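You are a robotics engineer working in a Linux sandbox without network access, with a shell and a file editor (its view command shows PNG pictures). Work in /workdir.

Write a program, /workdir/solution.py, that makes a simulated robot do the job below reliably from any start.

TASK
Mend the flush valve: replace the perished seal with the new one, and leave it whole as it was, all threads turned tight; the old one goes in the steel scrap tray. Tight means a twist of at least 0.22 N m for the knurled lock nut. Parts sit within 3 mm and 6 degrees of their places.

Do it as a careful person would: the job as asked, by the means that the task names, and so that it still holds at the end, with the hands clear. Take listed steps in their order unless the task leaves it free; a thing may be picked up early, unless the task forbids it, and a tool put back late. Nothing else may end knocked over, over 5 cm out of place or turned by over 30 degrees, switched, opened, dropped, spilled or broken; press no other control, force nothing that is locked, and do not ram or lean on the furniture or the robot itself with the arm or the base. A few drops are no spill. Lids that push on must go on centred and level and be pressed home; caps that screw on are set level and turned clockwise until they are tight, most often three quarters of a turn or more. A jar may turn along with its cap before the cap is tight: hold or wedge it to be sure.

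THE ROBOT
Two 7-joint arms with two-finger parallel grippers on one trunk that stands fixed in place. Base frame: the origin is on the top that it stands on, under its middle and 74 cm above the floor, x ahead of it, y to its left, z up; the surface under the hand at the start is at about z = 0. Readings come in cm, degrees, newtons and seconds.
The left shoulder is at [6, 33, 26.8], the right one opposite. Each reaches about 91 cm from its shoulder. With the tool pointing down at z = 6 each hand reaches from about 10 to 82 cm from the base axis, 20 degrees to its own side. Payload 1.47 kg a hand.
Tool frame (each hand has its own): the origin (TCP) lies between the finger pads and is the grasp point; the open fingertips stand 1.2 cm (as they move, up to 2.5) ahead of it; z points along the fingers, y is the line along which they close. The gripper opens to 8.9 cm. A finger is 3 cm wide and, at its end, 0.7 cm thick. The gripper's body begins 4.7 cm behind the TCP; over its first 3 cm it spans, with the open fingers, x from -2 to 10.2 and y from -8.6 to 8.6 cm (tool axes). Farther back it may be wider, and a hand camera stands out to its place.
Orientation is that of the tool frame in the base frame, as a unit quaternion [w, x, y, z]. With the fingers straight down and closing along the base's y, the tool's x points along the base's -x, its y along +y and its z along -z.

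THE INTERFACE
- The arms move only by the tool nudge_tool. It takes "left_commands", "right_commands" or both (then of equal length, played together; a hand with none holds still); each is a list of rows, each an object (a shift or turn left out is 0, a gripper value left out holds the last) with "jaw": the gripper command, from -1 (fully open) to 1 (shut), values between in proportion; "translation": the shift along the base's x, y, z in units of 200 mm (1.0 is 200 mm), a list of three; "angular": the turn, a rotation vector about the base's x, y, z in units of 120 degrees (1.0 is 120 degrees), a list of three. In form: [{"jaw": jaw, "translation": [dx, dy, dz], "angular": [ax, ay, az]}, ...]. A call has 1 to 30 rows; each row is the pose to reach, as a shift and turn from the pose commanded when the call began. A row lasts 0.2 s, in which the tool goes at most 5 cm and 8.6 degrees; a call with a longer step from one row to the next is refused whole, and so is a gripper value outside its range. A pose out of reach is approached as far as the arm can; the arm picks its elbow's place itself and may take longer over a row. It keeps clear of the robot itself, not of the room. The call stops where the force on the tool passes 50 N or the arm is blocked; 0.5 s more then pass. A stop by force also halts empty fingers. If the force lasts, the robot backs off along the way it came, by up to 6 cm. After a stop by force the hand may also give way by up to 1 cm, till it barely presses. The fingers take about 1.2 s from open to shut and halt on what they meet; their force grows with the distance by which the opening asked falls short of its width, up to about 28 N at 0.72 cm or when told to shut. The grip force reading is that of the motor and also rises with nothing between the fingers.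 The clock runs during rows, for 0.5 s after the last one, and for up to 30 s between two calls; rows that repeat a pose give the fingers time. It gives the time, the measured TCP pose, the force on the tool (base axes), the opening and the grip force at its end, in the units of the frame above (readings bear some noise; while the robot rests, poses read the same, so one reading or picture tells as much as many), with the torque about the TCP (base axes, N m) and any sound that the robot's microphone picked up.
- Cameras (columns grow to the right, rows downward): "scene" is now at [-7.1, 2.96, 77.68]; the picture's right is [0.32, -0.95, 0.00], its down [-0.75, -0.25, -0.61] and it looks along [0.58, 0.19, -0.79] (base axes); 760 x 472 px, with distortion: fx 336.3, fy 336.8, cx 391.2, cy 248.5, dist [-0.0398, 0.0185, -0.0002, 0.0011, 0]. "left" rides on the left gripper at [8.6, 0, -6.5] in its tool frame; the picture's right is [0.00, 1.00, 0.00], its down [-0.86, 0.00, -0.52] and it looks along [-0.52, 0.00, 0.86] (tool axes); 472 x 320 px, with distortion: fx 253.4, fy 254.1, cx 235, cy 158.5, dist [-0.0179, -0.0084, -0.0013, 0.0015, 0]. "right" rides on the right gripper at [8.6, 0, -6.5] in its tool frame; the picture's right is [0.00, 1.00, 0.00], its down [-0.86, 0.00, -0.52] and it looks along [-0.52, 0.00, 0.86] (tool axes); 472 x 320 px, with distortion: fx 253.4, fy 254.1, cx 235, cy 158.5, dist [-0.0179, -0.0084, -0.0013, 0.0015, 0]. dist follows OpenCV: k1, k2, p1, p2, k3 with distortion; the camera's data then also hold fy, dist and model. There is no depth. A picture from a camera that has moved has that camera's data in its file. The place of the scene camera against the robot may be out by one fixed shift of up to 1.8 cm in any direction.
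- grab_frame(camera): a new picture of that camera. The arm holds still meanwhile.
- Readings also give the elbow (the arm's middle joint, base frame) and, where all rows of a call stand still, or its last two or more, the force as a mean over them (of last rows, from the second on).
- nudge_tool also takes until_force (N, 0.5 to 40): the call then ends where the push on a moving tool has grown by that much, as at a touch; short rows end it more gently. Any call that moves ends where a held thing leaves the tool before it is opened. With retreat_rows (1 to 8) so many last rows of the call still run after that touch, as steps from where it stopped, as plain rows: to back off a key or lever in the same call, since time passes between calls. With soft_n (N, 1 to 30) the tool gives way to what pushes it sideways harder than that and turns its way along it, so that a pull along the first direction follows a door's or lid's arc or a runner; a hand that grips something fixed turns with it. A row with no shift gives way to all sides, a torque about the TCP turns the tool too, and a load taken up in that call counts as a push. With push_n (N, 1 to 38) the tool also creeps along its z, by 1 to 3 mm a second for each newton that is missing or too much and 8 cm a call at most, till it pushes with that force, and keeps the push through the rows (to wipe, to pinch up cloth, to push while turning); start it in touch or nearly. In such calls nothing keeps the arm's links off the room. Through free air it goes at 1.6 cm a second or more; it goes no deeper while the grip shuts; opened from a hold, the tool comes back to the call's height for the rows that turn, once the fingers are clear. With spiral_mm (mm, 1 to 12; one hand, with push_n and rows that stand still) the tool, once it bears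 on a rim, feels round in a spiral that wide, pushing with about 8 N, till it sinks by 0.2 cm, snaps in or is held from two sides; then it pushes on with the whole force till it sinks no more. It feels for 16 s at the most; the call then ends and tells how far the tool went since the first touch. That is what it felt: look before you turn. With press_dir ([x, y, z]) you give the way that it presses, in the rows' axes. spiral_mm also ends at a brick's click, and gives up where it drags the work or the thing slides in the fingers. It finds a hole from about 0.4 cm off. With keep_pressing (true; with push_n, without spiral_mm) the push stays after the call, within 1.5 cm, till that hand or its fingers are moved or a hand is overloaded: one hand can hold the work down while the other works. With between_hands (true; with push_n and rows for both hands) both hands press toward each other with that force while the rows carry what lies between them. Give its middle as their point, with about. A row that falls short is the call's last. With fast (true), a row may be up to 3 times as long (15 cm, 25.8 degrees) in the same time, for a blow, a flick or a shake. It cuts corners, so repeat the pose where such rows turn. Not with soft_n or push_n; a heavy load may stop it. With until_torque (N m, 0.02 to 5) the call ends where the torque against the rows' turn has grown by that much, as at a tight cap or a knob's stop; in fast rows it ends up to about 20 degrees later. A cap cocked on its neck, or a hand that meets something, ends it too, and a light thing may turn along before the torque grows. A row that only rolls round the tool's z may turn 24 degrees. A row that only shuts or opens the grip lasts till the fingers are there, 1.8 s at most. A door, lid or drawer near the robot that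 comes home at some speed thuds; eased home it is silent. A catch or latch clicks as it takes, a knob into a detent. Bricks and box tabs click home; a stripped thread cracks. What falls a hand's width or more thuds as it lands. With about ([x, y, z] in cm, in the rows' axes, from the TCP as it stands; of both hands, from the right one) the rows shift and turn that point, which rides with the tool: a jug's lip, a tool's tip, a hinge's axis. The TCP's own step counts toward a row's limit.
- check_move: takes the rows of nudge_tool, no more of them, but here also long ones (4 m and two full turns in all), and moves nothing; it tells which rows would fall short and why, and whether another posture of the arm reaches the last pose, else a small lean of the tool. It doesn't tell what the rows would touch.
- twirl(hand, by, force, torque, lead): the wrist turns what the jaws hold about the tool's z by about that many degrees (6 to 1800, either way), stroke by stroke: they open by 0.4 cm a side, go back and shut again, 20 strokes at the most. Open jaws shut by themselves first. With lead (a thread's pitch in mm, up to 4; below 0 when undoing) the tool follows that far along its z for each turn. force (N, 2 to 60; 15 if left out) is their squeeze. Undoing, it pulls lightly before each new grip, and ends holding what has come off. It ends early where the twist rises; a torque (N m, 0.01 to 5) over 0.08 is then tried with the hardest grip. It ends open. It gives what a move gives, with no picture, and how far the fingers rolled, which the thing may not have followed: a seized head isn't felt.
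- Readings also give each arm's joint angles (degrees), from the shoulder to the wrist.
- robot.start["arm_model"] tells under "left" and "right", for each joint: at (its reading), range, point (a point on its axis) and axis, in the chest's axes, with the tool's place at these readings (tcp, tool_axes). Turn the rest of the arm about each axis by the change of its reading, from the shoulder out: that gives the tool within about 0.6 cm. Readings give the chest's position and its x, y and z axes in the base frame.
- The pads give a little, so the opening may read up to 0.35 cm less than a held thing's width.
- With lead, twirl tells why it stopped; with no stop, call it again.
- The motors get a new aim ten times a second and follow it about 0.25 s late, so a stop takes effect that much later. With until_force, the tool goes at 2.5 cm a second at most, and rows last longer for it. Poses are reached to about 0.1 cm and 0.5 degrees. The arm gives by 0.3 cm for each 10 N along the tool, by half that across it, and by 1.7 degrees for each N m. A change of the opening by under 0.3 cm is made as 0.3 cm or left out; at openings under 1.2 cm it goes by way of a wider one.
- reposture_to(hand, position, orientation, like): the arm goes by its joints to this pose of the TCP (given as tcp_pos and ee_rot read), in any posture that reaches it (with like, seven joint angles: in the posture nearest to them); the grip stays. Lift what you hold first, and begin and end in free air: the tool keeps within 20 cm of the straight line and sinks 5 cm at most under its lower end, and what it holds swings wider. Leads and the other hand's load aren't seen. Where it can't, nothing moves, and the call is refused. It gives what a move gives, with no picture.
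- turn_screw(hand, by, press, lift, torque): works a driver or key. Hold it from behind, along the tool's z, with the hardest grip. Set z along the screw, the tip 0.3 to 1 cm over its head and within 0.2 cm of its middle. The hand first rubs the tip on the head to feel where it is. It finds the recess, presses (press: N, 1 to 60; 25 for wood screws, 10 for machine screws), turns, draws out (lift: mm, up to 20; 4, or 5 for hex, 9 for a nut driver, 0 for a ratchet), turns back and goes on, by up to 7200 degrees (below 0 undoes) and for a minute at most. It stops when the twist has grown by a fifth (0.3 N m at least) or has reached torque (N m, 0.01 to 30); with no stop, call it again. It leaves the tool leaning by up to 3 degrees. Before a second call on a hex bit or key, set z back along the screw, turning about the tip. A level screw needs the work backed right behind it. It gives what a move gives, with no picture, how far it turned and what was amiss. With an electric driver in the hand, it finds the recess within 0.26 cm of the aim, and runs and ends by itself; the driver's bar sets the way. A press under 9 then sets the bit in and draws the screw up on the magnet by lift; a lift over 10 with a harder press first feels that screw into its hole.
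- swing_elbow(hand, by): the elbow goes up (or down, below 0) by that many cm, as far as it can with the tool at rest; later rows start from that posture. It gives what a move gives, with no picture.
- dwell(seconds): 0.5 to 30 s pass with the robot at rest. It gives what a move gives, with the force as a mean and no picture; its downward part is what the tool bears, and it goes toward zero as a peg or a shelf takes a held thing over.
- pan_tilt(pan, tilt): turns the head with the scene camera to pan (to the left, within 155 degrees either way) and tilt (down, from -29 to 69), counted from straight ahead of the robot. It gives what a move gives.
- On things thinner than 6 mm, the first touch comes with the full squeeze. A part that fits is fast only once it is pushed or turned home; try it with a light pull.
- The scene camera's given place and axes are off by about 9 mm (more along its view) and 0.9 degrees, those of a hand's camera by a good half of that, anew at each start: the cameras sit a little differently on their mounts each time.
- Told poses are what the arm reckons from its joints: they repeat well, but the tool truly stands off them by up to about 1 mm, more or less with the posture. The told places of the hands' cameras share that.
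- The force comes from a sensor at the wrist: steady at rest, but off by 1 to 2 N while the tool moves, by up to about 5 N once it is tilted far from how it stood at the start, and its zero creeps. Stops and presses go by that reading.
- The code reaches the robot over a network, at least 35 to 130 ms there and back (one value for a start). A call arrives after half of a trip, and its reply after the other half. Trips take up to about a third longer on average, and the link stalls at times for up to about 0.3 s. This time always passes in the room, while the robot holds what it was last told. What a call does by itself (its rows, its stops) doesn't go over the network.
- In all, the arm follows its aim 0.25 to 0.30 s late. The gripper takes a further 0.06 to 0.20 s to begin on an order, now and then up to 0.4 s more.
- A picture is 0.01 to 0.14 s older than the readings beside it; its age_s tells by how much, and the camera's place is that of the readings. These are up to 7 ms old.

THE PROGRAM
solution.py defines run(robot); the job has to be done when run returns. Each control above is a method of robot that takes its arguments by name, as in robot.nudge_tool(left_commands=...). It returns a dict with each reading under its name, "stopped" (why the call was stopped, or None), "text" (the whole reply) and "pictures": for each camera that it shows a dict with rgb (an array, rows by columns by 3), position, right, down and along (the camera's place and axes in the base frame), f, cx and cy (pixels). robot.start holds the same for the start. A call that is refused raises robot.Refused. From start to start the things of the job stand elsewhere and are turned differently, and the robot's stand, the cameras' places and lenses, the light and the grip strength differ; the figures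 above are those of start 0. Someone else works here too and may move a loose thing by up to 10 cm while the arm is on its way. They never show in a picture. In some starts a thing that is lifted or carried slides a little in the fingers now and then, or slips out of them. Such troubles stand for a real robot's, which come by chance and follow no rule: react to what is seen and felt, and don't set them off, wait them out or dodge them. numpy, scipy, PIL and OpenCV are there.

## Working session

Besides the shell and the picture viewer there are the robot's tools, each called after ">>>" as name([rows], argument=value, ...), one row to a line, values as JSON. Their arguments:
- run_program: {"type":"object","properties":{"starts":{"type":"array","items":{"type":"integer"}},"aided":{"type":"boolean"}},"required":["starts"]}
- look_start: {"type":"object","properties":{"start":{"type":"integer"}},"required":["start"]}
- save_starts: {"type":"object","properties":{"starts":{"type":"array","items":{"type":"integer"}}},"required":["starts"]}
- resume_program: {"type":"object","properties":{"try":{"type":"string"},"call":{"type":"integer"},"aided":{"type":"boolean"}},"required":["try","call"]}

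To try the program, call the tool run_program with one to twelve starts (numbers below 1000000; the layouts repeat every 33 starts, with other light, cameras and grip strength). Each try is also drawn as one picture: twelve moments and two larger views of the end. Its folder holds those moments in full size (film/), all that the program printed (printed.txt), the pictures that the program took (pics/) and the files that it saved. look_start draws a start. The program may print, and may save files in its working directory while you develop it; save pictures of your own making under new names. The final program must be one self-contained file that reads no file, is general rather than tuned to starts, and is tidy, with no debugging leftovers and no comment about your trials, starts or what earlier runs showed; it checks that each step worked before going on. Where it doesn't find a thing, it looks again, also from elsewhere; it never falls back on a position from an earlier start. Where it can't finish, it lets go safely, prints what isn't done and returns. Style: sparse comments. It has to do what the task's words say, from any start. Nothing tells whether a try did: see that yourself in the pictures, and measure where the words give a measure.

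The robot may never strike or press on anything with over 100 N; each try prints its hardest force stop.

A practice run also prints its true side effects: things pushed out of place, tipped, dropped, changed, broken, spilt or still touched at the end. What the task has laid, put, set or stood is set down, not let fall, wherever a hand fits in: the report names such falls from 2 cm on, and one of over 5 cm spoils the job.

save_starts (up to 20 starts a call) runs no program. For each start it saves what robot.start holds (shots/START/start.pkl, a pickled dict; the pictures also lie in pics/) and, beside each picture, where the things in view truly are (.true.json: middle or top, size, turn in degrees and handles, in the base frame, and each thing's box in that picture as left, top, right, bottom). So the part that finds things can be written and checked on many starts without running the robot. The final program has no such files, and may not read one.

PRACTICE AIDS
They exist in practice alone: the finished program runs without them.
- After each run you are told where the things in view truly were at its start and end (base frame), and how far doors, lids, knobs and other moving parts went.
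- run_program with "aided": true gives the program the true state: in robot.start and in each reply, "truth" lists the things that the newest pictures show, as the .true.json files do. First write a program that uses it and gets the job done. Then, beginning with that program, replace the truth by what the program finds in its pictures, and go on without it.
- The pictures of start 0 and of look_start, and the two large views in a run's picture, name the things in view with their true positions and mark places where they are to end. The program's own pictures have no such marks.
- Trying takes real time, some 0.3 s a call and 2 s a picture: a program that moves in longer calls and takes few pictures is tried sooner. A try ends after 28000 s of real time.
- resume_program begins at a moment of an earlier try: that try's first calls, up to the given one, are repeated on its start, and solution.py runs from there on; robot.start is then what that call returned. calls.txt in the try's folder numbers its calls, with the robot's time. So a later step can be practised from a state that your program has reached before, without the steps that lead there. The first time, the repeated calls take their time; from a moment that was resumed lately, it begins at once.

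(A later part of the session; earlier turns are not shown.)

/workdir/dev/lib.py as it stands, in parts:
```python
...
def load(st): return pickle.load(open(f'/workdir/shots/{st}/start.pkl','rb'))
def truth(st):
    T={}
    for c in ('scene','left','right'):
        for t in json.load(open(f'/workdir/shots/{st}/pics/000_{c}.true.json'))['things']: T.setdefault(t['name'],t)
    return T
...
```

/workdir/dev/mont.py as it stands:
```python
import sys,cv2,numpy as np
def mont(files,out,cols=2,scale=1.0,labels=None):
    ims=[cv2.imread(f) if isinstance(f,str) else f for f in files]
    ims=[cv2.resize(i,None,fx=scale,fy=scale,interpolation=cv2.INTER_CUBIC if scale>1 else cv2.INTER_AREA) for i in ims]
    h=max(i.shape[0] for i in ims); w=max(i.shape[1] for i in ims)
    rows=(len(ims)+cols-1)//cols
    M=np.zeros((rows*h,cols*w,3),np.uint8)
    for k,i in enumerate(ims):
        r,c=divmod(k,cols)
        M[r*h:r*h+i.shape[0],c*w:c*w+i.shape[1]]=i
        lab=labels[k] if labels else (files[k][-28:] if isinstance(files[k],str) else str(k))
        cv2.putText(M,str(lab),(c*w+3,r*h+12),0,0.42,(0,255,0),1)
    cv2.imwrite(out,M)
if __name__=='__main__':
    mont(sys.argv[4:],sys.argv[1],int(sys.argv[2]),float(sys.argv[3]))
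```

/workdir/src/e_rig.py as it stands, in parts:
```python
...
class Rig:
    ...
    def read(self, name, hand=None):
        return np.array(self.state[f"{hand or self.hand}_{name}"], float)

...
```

```bash
cd /workdir; cat src/g_job.py; cat dev/lib.py
```

```text
ROD_TOP = 16.1
LEAD = 0.15 / 360
STIFFNESS = 19.0
TIGHT, TWIST_AIM = 0.22, 0.34
PROBES = np.array([(0, 0), (1, 0), (-1, 0), (0, 1), (0, -1), (2, 0), (-2, 0), (1.3, 1.3), (-1.3, 1.3), (-1.3, -1.3),
                   (1.3, -1.3), (3, 0), (-3, 0)]) * 0.12


class Job(Survey):
    def __init__(self, robot):
        super().__init__(robot)
        self.nut = Part("lock nut", NUT, 3.3, 2.7)
        self.housing = Part("housing", HOUSING, 5.77, 12.4)
        self.tube = Part("overflow tube", TUBE, 2.39, 9.5)
        self.old = Part("perished seal", OLD_SEAL, 4.68, 1.67, 0.8, 50.0)
        self.board = Thing("seal board", [(7.8, 0.0, 0.9, None), (2.0, 0.9, 2.8, None)])
        self.stack = [self.old, self.tube, self.housing, self.nut]
        self.reserved = None
        self.turns_off = 0.0

    def restack(self):
        shown = self.stack[self.stack.index(self.housing):] if self.housing in self.stack else self.stack
        self.valve.shape = BASE + [c for part in shown for c in part.seated]

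    def access(self, part, thing, bottom):
        """Keys for looking down at a thing, tilting the hand, going down to the part and lifting it clear."""
        carry = ROD_TOP + 1.8 + part.hold
        look = max(thing.top + 5.5, carry if self.load else 0)
        return [(at(thing.place, look), 0.0, 90.0)] + \
            [(at(thing.place, z), part.behind, part.pitch) for z in (look, bottom + part.hold, carry)]

    def tray_access(self):
        place, hold = self.tray.place, self.old.hold
        return [(at(place, 17.0), 7.0, 60.0), (at(place, 9.0), 0.8, 50.0), (at(place, 1.4 + hold), 0.8, 50.0)]

    def tray_ways(self, alone=False):
        ways = self.ways(self.tray_access(), AROUND, self.old.spread, [self.tray], alone)
        for way in ways:
            way.cost += 5 * abs(np.cos(np.radians(way.azimuth - self.tray_yaw)))
        return sorted(ways, key=lambda way: way.cost)

    def rolling_ways(self, alone=False):
        """Ways down to the nut within the widest range that the hand can roll through there, middle first."""
        keys = self.access(self.nut, self.valve, self.nut.seat)
        ways = self.ways(keys, AROUND, 4.4, [self.valve], alone)
        ways = [w for w in ways if abs(w.postures[0, 2]) < 3] or ways
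        ways.sort(key=lambda way: way.postures[0, 6])
        breaks = [i for i in range(1, len(ways)) if ways[i].postures[0, 6] - ways[i - 1].postures[0, 6] > 22]
        run = max((ways[a:b] for a, b in zip([0] + breaks, breaks + [len(ways)])), key=len)
        return [run[i] for i in np.argsort(np.abs(np.arange(len(run)) - len(run) / 2 + 0.4))]

    def choose_arm(self):
        self.board.place = self.spare.place
        self.things = [self.valve, self.spare, self.board, self.tray]
        plans = []
        for self.hand in HANDS:
            rolling = self.rolling_ways(True)
            ways = [self.ways(self.access(self.old, self.valve, self.old.seat), AROUND, 6.0, [self.valve], True),
                    self.ways(self.access(self.spare, self.spare, 2.0), AROUND, 6.0, [self.spare, self.board], True),
                    self.tray_ways(True),
                    self.ways(self.access(self.housing, self.valve, 1.2), AROUND, 7.8, [self.valve], True)]
            if all(ways) and len(rolling) >= 5:
                best = [w[0] for w in ways]
                plans.append((sum(w.cost for w in best) + 400 / len(rolling), self.hand, best + rolling))
        if not plans:
            raise Failed("neither arm has a clear way to the valve, the new seal and the tray")
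        _, worker, ways = min(plans, key=lambda plan: plan[0])
        arm = self.arms[worker]
        self.reserved = arm.spheres(np.vstack([way.postures for way in ways[:3]]), 6.0).reshape(-1, 4)
        between = [np.linspace(ways[0].postures[0], way.postures[0], 6) for way in ways[1:3]]
        swept = arm.spheres(np.vstack([way.postures[::3] for way in ways] + between), 6.0)[:, 5:].reshape(-1, 4)
        self.hand = HANDS[1 - HANDS.index(worker)]
        self.park(swept)
        self.hand = worker

    def park(self, swept):
        postures = np.vstack([self.posture(), self.high_postures(90.0, AROUND[::4])])
        gap, overhang = self.clearance(postures, self.opening())
        spheres = self.arms[self.hand].spheres(postures, self.opening())[:, 9:]
        distance = np.array([sphere_gap(s, swept) for s in spheres])
        cost = np.abs(postures - postures[0]).max(1) / 40 - np.minimum(distance, 30) + 0.3 * np.maximum(overhang, 0)
        for i in np.argsort(cost):
            if i == 0 or (gap[i] > 2 and overhang[i] <= max(overhang[0], 12) and self.travel(postures[i])):
                return

    def locate(self, thing, view=None):
        """Looks for the thing around its last known place and measures where it stands."""
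        view = view or self.look()
        places = grid_around(thing.place, 13, 0.4)
        for other in self.things:
            if other is not thing and other is not self.board and other is not self.tray:
                places = places[norm(places - other.place) > other.radius]
        scores = view.find(thing.shape, places)
        if scores.max() < 0.7:
            return False
        thing.place = view.snap(thing.shape, at(places[scores.argmax()], 0), 0.8)[0][:2]
        return True

    def search(self, thing):
        """Looks for a thing from higher up and from several sides."""
        height = max(self.position()[2], 32.0)
        for first in (0, 120, 240):
            if self.enter(self.ways([(at(thing.place, height), 0.0, 90.0)], first + AROUND[:6], self.opening())):
                if self.locate(thing):
                    return
        raise Failed(f"the {thing.name} can't be found")

    def stand_over(self, thing, plan):
        """Takes the first pose of a planned way and follows the thing till it is seen under the hand."""
        for attempt in range(6):
            aim, way = thing.place, self.enter(plan())
            if way is None:
                raise Failed(f"no clear way to the {thing.name}")
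            if not self.locate(thing):
                self.search(thing)
            elif norm(thing.place - aim) < 1.5:
                return way.azimuth
        raise Failed(f"the {thing.name} doesn't stay in one place")

    def stand_over_part(self, part, thing, bottom):
        def plan():
            first = part.azimuth or 0.0
            skip = [thing, self.board] if thing is self.spare else [thing]
            ways = self.ways(self.access(part, thing, bottom), first + AROUND, part.spread, skip)
            keep_turn = part.azimuth is not None and part in (self.housing, self.tube)
            return sorted(ways, key=lambda way: way.cost + 40 * (keep_turn and way.azimuth != first))

        return self.stand_over(thing, plan)

    def lower(self, z, step=1.0):
        """Goes down to height z; tells whether it met something on the way."""
        rest, goal = self.read("force"), at(self.position(), z)
        for attempt in range(4):
            stopped = self.move(goal, step=step, until_force=3.0)
            self.check_load()
            if not stopped:
                return False
            if norm(self.read("force") - rest) > 1.5:
                break
        return True

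    def roll(self, angle, rate=24.0, before=(), after=(), start=0.0, shift=0.0, **options):
        count = max(1, int(np.ceil(abs(angle) / rate)))
        rows = [(start + shift * k / count, angle * k / count * UP, None) for k in range(1, count + 1)]
        after = [(start + shift + more, angle * UP, None) for more in after]
        return self.rows(list(before) + rows + after, **options)

    def free_roll(self, sign):
        return self.roll_room(self.posture(), sign, 4.4, [self.valve])

    def measure_valve(self):
        """Views from all round the valve show how the hand's camera sits, and then where the valve stands."""
        mount = self.mounts[self.hand]
        for attempt in range(3):
            mount[:] = 0
            high = [(at(self.valve.place, 29.0), 0.0, 90.0)]
            if not self.enter(self.ways(high, [way.azimuth for way in self.rolling_ways()[:4]], self.opening())):
                raise Failed("no clear way to the valve")
            if not self.locate(self.valve):
                self.search(self.valve)
            self.stand_over(self.valve, self.rolling_ways)
            views, places = [], []
            for leg in range(3):
                self.roll(self.free_roll(1) if leg == 0 else -self.free_roll(-1) / (3 - leg))
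                views.append(self.look())
                self.room.carve(views[-1])
                if self.locate(self.valve, views[-1]):
                    places.append(self.valve.place)
            if len(places) == 3 and np.ptp(places, axis=0).max() < 3.0:
                self.valve.place, misfit = calibrate(views, self.valve.shape, np.mean(places, 0))
                if misfit < 0.6 and np.abs(mount).max() < 2.0:
                    return self.chart()
        raise Failed("the valve can't be measured")

    def wind_back(self, sign, z):
        """Opens, rolls back as far as there is room, and shuts on the nut again."""
        shift = at(self.valve.place, z) - self.position()
        self.roll(-sign * self.free_roll(-sign), before=[(0, 0, 4.4)], shift=shift)
        self.grip(0)
        return abs(self.opening() - self.nut.width) < 0.3

    def on_thread(self, rest):
        """Pulls the nut a little: while it is on the thread, the valve's weight hangs on it."""
        for pulled in (0.15, 0.3, 0.45):
            self.rows([(0.15 * UP, 0, None)])
            if self.push() - rest < -1.4:
                self.rows([(-pulled * UP, 0, None)])
                return True
        return False

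    def reach_nut(self, z):
        for attempt in range(4):
            if attempt or norm(self.position()[:2] - self.valve.place) > 1.5:
                self.stand_over(self.valve, self.rolling_ways)
            self.move(at(self.valve.place, ROD_TOP + 3.5), width=self.nut.spread)
            if not self.lower(z):
                self.grip(0)
                if abs(self.opening() - self.nut.width) < 0.3:
                    return
            self.grip(self.nut.spread + 1)
            self.move(at(self.position(), ROD_TOP + 5.5))
        raise Failed("the lock nut can't be gripped")

    def unscrew(self):
        seated = self.nut.seat + self.nut.hold
        self.reach_nut(seated)
        while self.turns_off < 360 * 14:
            rest, azimuth, angle = self.push(), azimuth_of(self.axes()), self.free_roll(1)
            if self.turns_off < 40:
                first = min(angle, 48.0)
                self.roll(first, 6.0, [(-0.5 * UP, 0, None), (-0.95 * UP, 0, None)], [0.95 * UP], -0.95 * UP)
                self.turns_off, azimuth, angle = self.turns_off + first, azimuth + first, angle - first
            self.roll(angle, 24.0, [(-0.5 * UP, 0, None)], [0.5 * UP], -0.5 * UP, LEAD * angle * UP)
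            self.turns_off += angle + wrap(azimuth_of(self.axes()) - azimuth - angle)
            if self.turns_off > 360 * 4 and not self.on_thread(rest):
                return self.lift(self.nut)
            z = seated + min(LEAD * self.turns_off, 0.95)
            if not self.wind_back(1, z):
                self.grip(self.nut.spread)
                self.move(at(self.position(), ROD_TOP + 5.5))
                self.stand_over(self.valve, self.rolling_ways)
                self.reach_nut(z)
        raise Failed("the lock nut doesn't come off")

    def lift(self, part):
        if part in self.stack:
            self.stack.remove(part)
            self.restack()
        else:
            self.things.remove(part)
        self.load = part
        self.move(at(self.position(), ROD_TOP + 1.8 + part.hold), step=2.5)
        self.check_load()

    def take(self, part):
        for attempt in range(4):
            thing, bottom = (self.valve, part.seat) if part in self.stack else (part, part.bottom)
            part.azimuth = azimuth = self.stand_over_part(part, thing, bottom)
            look = self.position()[2]
            place = thing.place - part.behind * heading(azimuth)[:2]
            self.move(at(place, look - 1.5), hand_axes(azimuth, part.pitch), part.spread)
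            if abs(self.opening() - part.spread) > 0.4:
                self.grip(part.spread)
            self.move(at(place, look - 2.0))
            if not self.lower(bottom + part.hold):
                self.grip(0)
                if abs(self.opening() - part.width) < 0.3:
                    return self.lift(part)
                self.grip(part.spread)
            self.move(at(self.position(), look))
        raise Failed(f"the {part.name} can't be gripped")

    def let_go(self, rest, height):
        """Eases the push off, opens and rises to the height."""
        part, self.load = self.load, None
        ease = np.clip((self.push() - rest - 0.5) / STIFFNESS, 0, 0.6) * UP
        self.rows([(ease, 0, None), (ease, 0, part.width + 1.3)] + [(ease, 0, None)] * 3)
        if self.opening() < part.width + 0.6:
            self.grip(part.width + 1.6)
        self.move(at(self.position(), height))

    def free_spots(self, part):
        room = self.room
        good = room.bare > part.radius + 3.0
        places, cost = room.cells[good], 1.5 * np.maximum(10 - room.bare[good], 0)
        cost += np.maximum(norm(places - self.valve.place), 17)
        for thing in self.things:
            spare = norm(places - thing.place) - thing.radius - part.radius
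            cost += np.where(spare < 4.5, 1e3, 2 * np.maximum(9 - spare, 0))
        tried = []
        for place in places[np.argsort(cost)][:(cost < 1e3).sum()]:
            spot = Thing("free spot", standing(part.seated), place)
            if all(norm(place - p) > 4 for p in tried) and spot.gap(self.reserved).min() > 3.5:
                tried.append(place)
                yield spot

    def set_aside(self, part):
        options = []
        for count, spot in zip(range(60), self.free_spots(part)):
            ways = self.ways(self.access(part, spot, 0.0)[1:3], AROUND[::2], part.spread)
            options += [(way.cost + 0.4 * count, way, spot) for way in ways[:1]]
            if len(options) >= 8:
                break
        for _, way, spot in sorted(options, key=lambda option: option[0]):
            if not self.travel(way.postures[0]):
                continue
            carry, rest = self.position(), self.push()
            self.move(at(carry, part.hold + 2.5))
            self.check_load()
            self.lower(part.hold - 0.5, 0.4)
            if self.position()[2] < part.hold + 1.5:
                part.place, part.shape = self.position()[:2], standing(part.seated)
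                part.turn_at_valve, part.azimuth = part.azimuth, way.azimuth
                self.things.append(part)
                return self.let_go(rest, part.top + 5.5)
            self.move(carry)
        raise Failed(f"no free spot for the {part.name}")

    def discard(self, part):
        for attempt in range(5):
            aim, way = self.tray.place, self.enter(self.tray_ways())
            if way is None:
                raise Failed("no clear way to the scrap tray")
            score, place, yaw = self.look().find_tray(grid_around(aim, 13, 0.6))
            if score < 0.75:
                raise Failed("the scrap tray can't be found")
            self.tray.place, self.tray_yaw = place, yaw
            if norm(place - aim) > 2.5:
                continue
            above = at(place, 7.0) - part.behind * heading(way.azimuth)
            self.move(above, hand_axes(way.azimuth, part.pitch))
            self.check_load()
            rest = self.push()
            self.lower(part.hold + 1.2, 0.5)
            if self.position()[2] < part.hold + 2.1:
                return self.let_go(rest, 14.0)
            self.move(at(above, 12.0))
        raise Failed("the perished seal can't be laid in the tray")

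    def thread_on(self, part, azimuth, bottom, slack):
        """Lowers the held part over the rod till it rests; where it catches, it feels round for the way in."""
        axes, forward = hand_axes(azimuth, part.pitch), heading(azimuth)
        centre = at(self.valve.place, 0) - part.behind * forward
        height, goal = ROD_TOP + 0.8 + part.hold, bottom + part.hold
        self.move(at(centre, height + 0.5), axes)
        rest = self.push()
        for along, across in PROBES:
            self.move(at(centre + along * forward + across * np.cross(UP, forward), height), axes)
            if not self.lower(max(height - 1.6, goal - 0.5), 0.3) and height - 1.6 > goal - 0.5:
                if height - 1.6 <= goal + 3.6 or not self.lower(goal + 3.6):
                    self.lower(goal - 0.5, 0.35)
            if self.position()[2] < goal + slack:
                return rest
            height = self.position()[2] + 0.4
        self.move(at(self.position(), ROD_TOP + 1.8 + part.hold))
        return None

    def refit(self, part):
        part.azimuth = getattr(part, "turn_at_valve", None)
        for attempt in range(3):
            known = self.valve.place
            azimuth = self.stand_over_part(part, self.valve, part.seat)
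            if attempt == 0 and norm(self.valve.place - known) < 0.3:
                self.valve.place = known
            rest = self.thread_on(part, azimuth, part.seat, 1.2)
            if rest is not None:
                self.let_go(rest, ROD_TOP + 5.5)
                self.stack.append(part)
                self.restack()
                self.move(at(self.valve.place, ROD_TOP + 5.5), hand_axes(azimuth))
                if not self.locate(self.valve):
                    raise Failed(f"the {part.name} isn't seen in its place")
                return
        raise Failed(f"the {part.name} doesn't go over the rod")

    def tighten(self):
        """Twists in small steps under a firm push, which keeps the loose valve from turning; gives the best twist."""
        rest, zero, best = self.push(), self.read("moment")[2], 0.0
        pushed = 1.05
        self.rows([(-0.5 * UP, 0, None), (-pushed * UP, 0, None)])
        for step in range(int(min(self.free_roll(-1), 56) / 4)):
            more = np.clip((19 - self.push() + rest) / STIFFNESS, 0, 0.15) * (pushed < 1.5)
            pushed += more
            self.roll(-4.0, 2.0, start=-more * UP)
            best = max(best, self.read("moment")[2] - zero)
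            if best >= TWIST_AIM or (step > 4 and best < 0.08):
                break
        self.rows([(max(self.push() - rest, 0) / STIFFNESS * UP, 0, None)])
        return best

    def screw_on(self, part):
        known = self.valve.place
        azimuth = self.stand_over(self.valve, self.rolling_ways)
        if norm(self.valve.place - known) < 0.3:
            self.valve.place = known
        if self.thread_on(part, azimuth, part.seat + 0.9, 0.45) is None:
            raise Failed("the lock nut doesn't go onto the rod")
        self.rows([(0.15 * UP, 0, None)])
        self.load = None
        self.stack.append(part)
        self.restack()
        seated, turned, best = part.seat + part.hold, 0.0, 0.0
        for stroke in range(60):
            rest, azimuth, angle = self.push(), azimuth_of(self.axes()), self.free_roll(-1)
            rate = 24.0 if turned + angle < 360 * 5 else 12.0
            angle = min(angle, 27 * rate)
            stopped = self.roll(-angle, rate, [(-0.55 * UP, 0, None)], [0.55 * UP], -0.55 * UP, -LEAD * angle * UP,
                                until_torque=0.16)
            turned += (azimuth - azimuth_of(self.axes()) + 5) % 360 - 5
            if not self.wind_back(-1, seated + max(0.93 - LEAD * turned, 0)):
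                raise Failed("the lock nut was lost")
            if stopped:
                best = max(best, self.tighten())
                if best >= TWIST_AIM:
                    break
                self.wind_back(-1, seated + max(0.93 - LEAD * turned, 0))
            if turned > 360 * 10:
                break
        self.grip(part.spread)
        self.move(at(self.position(), ROD_TOP + 5.5))
        if best < TIGHT:
            raise Failed("the lock nut isn't tight")
        self.locate(self.valve)

    def shift(self, part, put):
        if self.load is not part:
            self.take(part)
        put(part)

    def mend(self):
        self.survey()
        self.choose_arm()
        self.measure_valve()
        self.unscrew()
        for part in (self.nut, self.housing, self.tube):
            self.shift(part, self.set_aside)
        self.shift(self.old, self.discard)
        for part in (self.spare, self.tube, self.housing):
            self.shift(part, self.refit)
        self.shift(self.nut, self.screw_on)
        self.move(at(self.position(), 30.0))


def run(robot):
    job = Job(robot)
    try:
        job.mend()
        print("The seal is replaced and the lock nut is tight.")
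    except Failed as problem:
        print("Not finished:", problem)
import pickle,json,sys,glob,os,time
sys.path.insert(0,'/workdir/dev')
from mont import mont
exec(''.join(open(f).read() for f in sorted(glob.glob('/workdir/src/[a-z]_*.py'))))
np.set_printoptions(precision=2,suppress=True,linewidth=200)
STARTS=[s for s in range(33) if s!=26]
def load(st): return pickle.load(open(f'/workdir/shots/{st}/start.pkl','rb'))
def truth(st):
    T={}
    for c in ('scene','left','right'):
        for t in json.load(open(f'/workdir/shots/{st}/pics/000_{c}.true.json'))['things']: T.setdefault(t['name'],t)
    return T
def paint(v):
    im=v.picture['rgb'][:,:,::-1].copy(); o=np.zeros_like(im)
    for k,c in (('grey',(128,128,128)),('cream',(200,255,255)),('dark',(60,0,60)),('wood',(0,150,0)),('blue',(255,0,0)),('red',(0,0,255))): o[v.classes[k]]=c
    o[v.robot<1e4]=(o[v.robot<1e4]*0.6+np.array([90,60,0])).astype(np.uint8)
    return o
def start_view(s,c):
    K={h:Kinematics(s,h) for h in HANDS}
    sp=[MAST]+[K[h].spheres(s[h+'_joint angles'],s[h+'_opening'])[:(len(LINKS) if h==c else None)] for h in HANDS]
    hulls=[s[c+'_tcp_pos']+f@from_quat(s[c+'_ee_rot']).T for f in finger_hulls(s[c+'_opening'])] if c!='scene' else []
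    return View(s['pictures'][c],Palette(),np.zeros(6),np.vstack(sp),hulls)
```

```bash
cd /workdir; python3 - <<'E'
exec(open('dev/lib.py').read())
for st in (0,17):
    for n,t in truth(st).items(): print(st,n,{k:v for k,v in t.items() if k not in('name',)})
s=load(0); print([k for k in s]); print({k:v for k,v in s['pictures']['left'].items() if k!='rgb'})
E
ls runs/020_start17 runs/020_start17/pics | head -50; cat runs/020_start17/calls.txt | head -20; cat dev/head.py
```

```text
0 flush valve base {'centre': [48.2, 24.7, 8.1], 'size': [9.4, 9.4, 16.1], 'yaw': 177.0, 'tilt': 0, 'foot_top_z': [0.0, 16.1], 'box': [369, 216, 401, 268]}
0 new seal {'centre': [25.1, 28.5, 2.3], 'size': [4.7, 4.7, 0.5], 'yaw': 179.0, 'tilt': 0, 'foot_top_z': [2.0, 2.5], 'box': [331, 306, 349, 324]}
0 overflow tube {'centre': [48.2, 24.7, 8.2], 'size': [4.4, 4.4, 9.0], 'yaw': 177.0, 'tilt': 0, 'foot_top_z': [3.7, 12.7]}
0 valve float {'centre': [48.2, 24.7, 6.0], 'size': [4.3, 4.3, 3.6], 'yaw': 177.0, 'tilt': 0, 'foot_top_z': [4.2, 7.8]}
0 valve housing {'centre': [48.2, 24.7, 7.8], 'size': [5.8, 5.8, 13.2], 'yaw': 177.0, 'tilt': 0, 'foot_top_z': [1.2, 14.4], 'box': [373, 218, 395, 261]}
0 knurled lock nut {'centre': [48.2, 24.7, 15.2], 'size': [3.4, 3.4, 1.6], 'yaw': 177.0, 'tilt': 0, 'foot_top_z': [14.4, 16.0], 'box': [377, 212, 391, 226]}
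0 perished seal {'centre': [48.2, 24.7, 3.5], 'size': [4.7, 4.7, 0.5], 'yaw': 177.0, 'tilt': 0, 'foot_top_z': [3.2, 3.7], 'box': [377, 247, 393, 255]}
0 scrap {'top': [78.9, 28.2, 0.4], 'size': [12.4, 10.4], 'yaw': 154.0}
0 valve leaflet {'centre': [53.8, -13.7, 13.3], 'size': [42.0, 19.3, 26.5], 'yaw': 172.0, 'tilt': 0, 'foot_top_z': [0.0, 26.5], 'box': [463, 163, 593, 355]}
0 seal board {'centre': [25.1, 28.5, 1.4], 'size': [11.0, 11.0, 2.8], 'yaw': 179.0, 'tilt': 0, 'foot_top_z': [0.0, 2.8], 'box': [312, 295, 368, 344]}
0 small t-shirt {'centre': [13.9, -12.8, 3.2], 'corners': [[9.5, -22.7, 0.2], [23.9, -5.7, 0.4], [19.0, -2.7, 0.4], [2.2, -17.5, 0.8]], 'top_z': 11.1, 'own_corners': [[13.5, -4.9, 0.1], [14.3, -12.1, 0.1], [4.1, -17.7, 0.1], [21.6, -7.3, 0.1]], 'lies_open': 0.21, 'neck': [11.7, -21.2, 0.5], 'box': [450, 366, 547, 492]}
17 flush valve base {'centre': [3.6, -11.0, 8.1], 'size': [9.4, 9.4, 16.1], 'yaw': 178.0, 'tilt': 0, 'foot_top_z': [0.0, 16.1], 'box': [401, 260, 449, 308]}
17 new seal {'centre': [7.2, -50.4, 2.3], 'size': [4.7, 4.7, 0.5], 'yaw': -62.0, 'tilt': 0, 'foot_top_z': [2.0, 2.5], 'box': [599, 220, 619, 232]}
17 valve housing {'centre': [3.6, -11.0, 7.8], 'size': [5.8, 5.8, 13.2], 'yaw': 178.0, 'tilt': 0, 'foot_top_z': [1.2, 14.4], 'box': [411, 250, 449, 297]}
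17 knurled lock nut {'centre': [3.6, -11.0, 15.2], 'size': [3.4, 3.4, 1.6], 'yaw': 178.0, 'tilt': 0, 'foot_top_z': [14.4, 16.0], 'box': [422, 253, 443, 275]}
17 scrap {'top': [1.3, 14.8, 0.4], 'size': [12.4, 10.4], 'yaw': -99.0}
17 valve leaflet {'centre': [44.7, -13.5, 13.3], 'size': [42.0, 19.3, 26.5], 'yaw': -75.0, 'tilt': 0, 'foot_top_z': [0.0, 26.5], 'box': [261, -2, 490, 184]}
17 small t-shirt {'centre': [42.8, -56.1, 3.2], 'corners': [[52.7, -60.5, 0.2], [35.7, -46.1, 0.4], [32.7, -51.0, 0.4], [47.5, -67.8, 0.8]], 'top_z': 11.1, 'own_corners': [[34.9, -56.5, 0.1], [42.1, -55.7, 0.1], [47.7, -65.9, 0.1], [37.3, -48.4, 0.1]], 'lies_open': 0.21, 'neck': [51.2, -58.3, 0.5], 'box': [527, 42, 556, 96]}
17 purple towel {'centre': [40.8, 22.3, 1.8], 'corners': [[47.9, 30.2, 1.1], [37.6, 34.4, 0.6], [31.6, 14.3, 0.3], [52.2, 11.1, 0.5]], 'top_z': 5.4, 'own_corners': [[38.6, 29.0, 0.3], [31.6, 14.3, 0.3], [52.6, 12.5, 0.3], [40.6, 27.7, 4.8]], 'lies_open': 0.32, 'box': [181, 105, 282, 192]}
17 seal board {'centre': [7.2, -50.4, 1.4], 'size': [11.0, 11.0, 2.8], 'yaw': -62.0, 'tilt': 0, 'foot_top_z': [0.0, 2.8], 'box': [581, 214, 639, 260]}
['stopped', 'text', 'time', 'left_tcp_pos', 'left_ee_rot', 'left_force', 'left_moment', 'left_opening', 'left_grip_force', 'left_joint angles', 'left_elbow', 'right_tcp_pos', 'right_ee_rot', 'right_force', 'right_moment', 'right_opening', 'right_grip_force', 'right_joint angles', 'right_elbow', 'chest position', 'chest axes', 'head pan, tilt', 'pictures', 'arm_model']
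{'position': array([25.44, 31.45, 41.36]), 'right': array([-0.,  1., -0.]), 'down': array([0.86, 0.  , 0.52]), 'along': array([ 0.52, -0.  , -0.86]), 'f': 253.4, 'cx': 235.0, 'cy': 158.5, 'fy': 254.1, 'dist': array([-0.02, -0.01, -0.  ,  0.  ,  0.  ]), 'model': 'radial', 'age_s': 0.045}
runs/020_start17:
a0.pkl
a0.png
a1.pkl
a1.png
calls.txt
film
film.png
m0.pkl
m0.png
m1.pkl
m1.png
m2.pkl
m2.png
pics
printed.txt
s-60.pkl
s-60.png
s0.pkl
s0.png
s60.pkl
s60.png
solution.py

runs/020_start17/pics:
000_left.json
000_left.png
000_right.json
000_right.png
000_scene.json
000_scene.png
028_left.json
028_left.png
030_left.json
030_left.png
032_left.json
032_left.png
034_left.json
034_left.png
037_left.json
037_left.png
039_scene.json
039_scene.png
041_scene.json
041_scene.png
043_scene.json
043_scene.png
1 6.1 s reposture_to
2 7.1 s nudge_tool
3 8.2 s nudge_tool
4 9.3 s nudge_tool
5 10.3 s nudge_tool
6 12.8 s reposture_to
7 13.8 s nudge_tool
8 14.8 s nudge_tool
9 15.8 s nudge_tool
10 16.9 s nudge_tool
11 19.5 s nudge_tool
12 21.1 s nudge_tool
13 22.7 s nudge_tool
14 24.9 s reposture_to
15 25.9 s nudge_tool
16 26.9 s nudge_tool
17 27.9 s nudge_tool
18 29.0 s nudge_tool
19 30.2 s nudge_tool
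20 33.0 s nudge_tool
import numpy as np, cv2, pickle, json, time
from scipy.spatial.transform import Rotation as Rot

def q2R(q): return Rot.from_quat([q[1],q[2],q[3],q[0]]).as_matrix()
def R2q(R):
    q=Rot.from_matrix(R).as_quat(); return [float(q[3]),float(q[0]),float(q[1]),float(q[2])]
def Rz(d): return Rot.from_euler('z',d,degrees=True).as_matrix()
def tool(az,pitch,cam_up=True):
    "fingers point along azimuth az, pitch below horizontal"
    a,p=np.radians([az,pitch])
    z=np.array([np.cos(a)*np.cos(p),np.sin(a)*np.cos(p),-np.sin(p)])
    x=np.array([np.cos(a)*np.sin(p),np.sin(a)*np.sin(p),np.cos(p)])
    if not cam_up: x=-x
    return np.column_stack([x,np.cross(z,x),z])
def jaw(w): return float(np.clip(1-2*w/8.9,-1,1))
class B:
    def __init__(s,robot):
        s.r=robot; s.last=robot.start; s.truth={}; s.note(robot.start)
    def note(s,rep):
        s.last={**s.last,**rep}
        for t in rep.get('truth',[]) if isinstance(rep.get('truth',[]),list) else rep['truth'].get('things',[]):
            s.truth[t['name']]=t
        return rep
    def pos(s,h): return np.array(s.last[h+'_tcp_pos'])
    def R(s,h): return q2R(s.last[h+'_ee_rot'])
    def show(s,h,tag=''):
        l=s.last
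        print(tag,'t',l['time'],'pos',l[h+'_tcp_pos'],'F',l[h+'_force'],'M',l[h+'_moment'],'open',l[h+'_opening'],'gf',l[h+'_grip_force'],'q',l[h+'_joint angles'],'stop',l['stopped'])
    def move(s,h,p=None,R=None,w=None,step=4.0,astep=8.0,hold=0,**kw):
        p0,R0=s.pos(h),s.R(h)
        d=np.zeros(3) if p is None else np.array(p,float)-p0
        rv=np.zeros(3) if R is None else Rot.from_matrix(R@R0.T).as_rotvec(degrees=True)
        n=max(1,int(np.ceil(max(np.linalg.norm(d)/step,np.linalg.norm(rv)/astep))))
        n=min(n,30-hold)
        rows=[]
        for k in list(range(1,n+1))+[n]*hold:
            row={'translation':(d*k/n/20).tolist(),'angular':(rv*k/n/120).tolist()}
            if w is not None: row['jaw']=jaw(w)
            rows.append(row)
        rep=s.note(s.r.nudge_tool(**{h+'_commands':rows},**kw))
        extra=[l for l in rep['text'].split('\n') if not l.startswith(('left','right','chest','head','time','hardest','stops so'))]
        if extra: print('  >>',extra)
        return rep
    def grip(s,h,w):
        return s.note(s.r.nudge_tool(**{h+'_commands':[{'jaw':jaw(w)}]}))
    def pic(s,cam,name):
        rep=s.note(s.r.grab_frame(camera=cam)); p=rep['pictures'][cam]
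        cv2.imwrite(name+'.png',p['rgb'][:,:,::-1]); pickle.dump(p,open(name+'.pkl','wb'))
        return p
    def tr(s,*names):
        for n,t in s.truth.items():
            if any(k in n for k in names): print('   T',n,t.get('centre'),t.get('yaw'),t.get('tilt'))
    def call(s,name,**kw):
        rep=s.note(getattr(s.r,name)(**kw))
        extra=[l for l in rep['text'].split('\n') if not l.startswith(('left_','right_','chest','head','time'))]
        print(name,kw,'->',extra); return rep
    def roll(s,h,deg,per=12,dz=0,**kw):
        "turn about base z"
        n=int(np.ceil(abs(deg)/per))
        rows=[{'angular':[0,0,deg*k/n/120],'translation':[0,0,dz*k/n/20]} for k in range(1,n+1)]
        rep=s.note(s.r.nudge_tool(**{h+'_commands':rows},**kw))
        extra=[l for l in rep['text'].split('\n') if not l.startswith(('left_','right_','chest','head','time'))]
        print('roll',deg,kw,extra)
        return rep
    def st(s,h,tag,*names):
        l=s.last
        print(tag,l['time'],l[h+'_tcp_pos'],'F',l[h+'_force'],'M',l[h+'_moment'],'w',l[h+'_opening'],l['stopped'] or '',*[(n[-8:],t['centre'],t['yaw'],t['tilt']) for n,t in s.truth.items() if any(k in n for k in names)])
```

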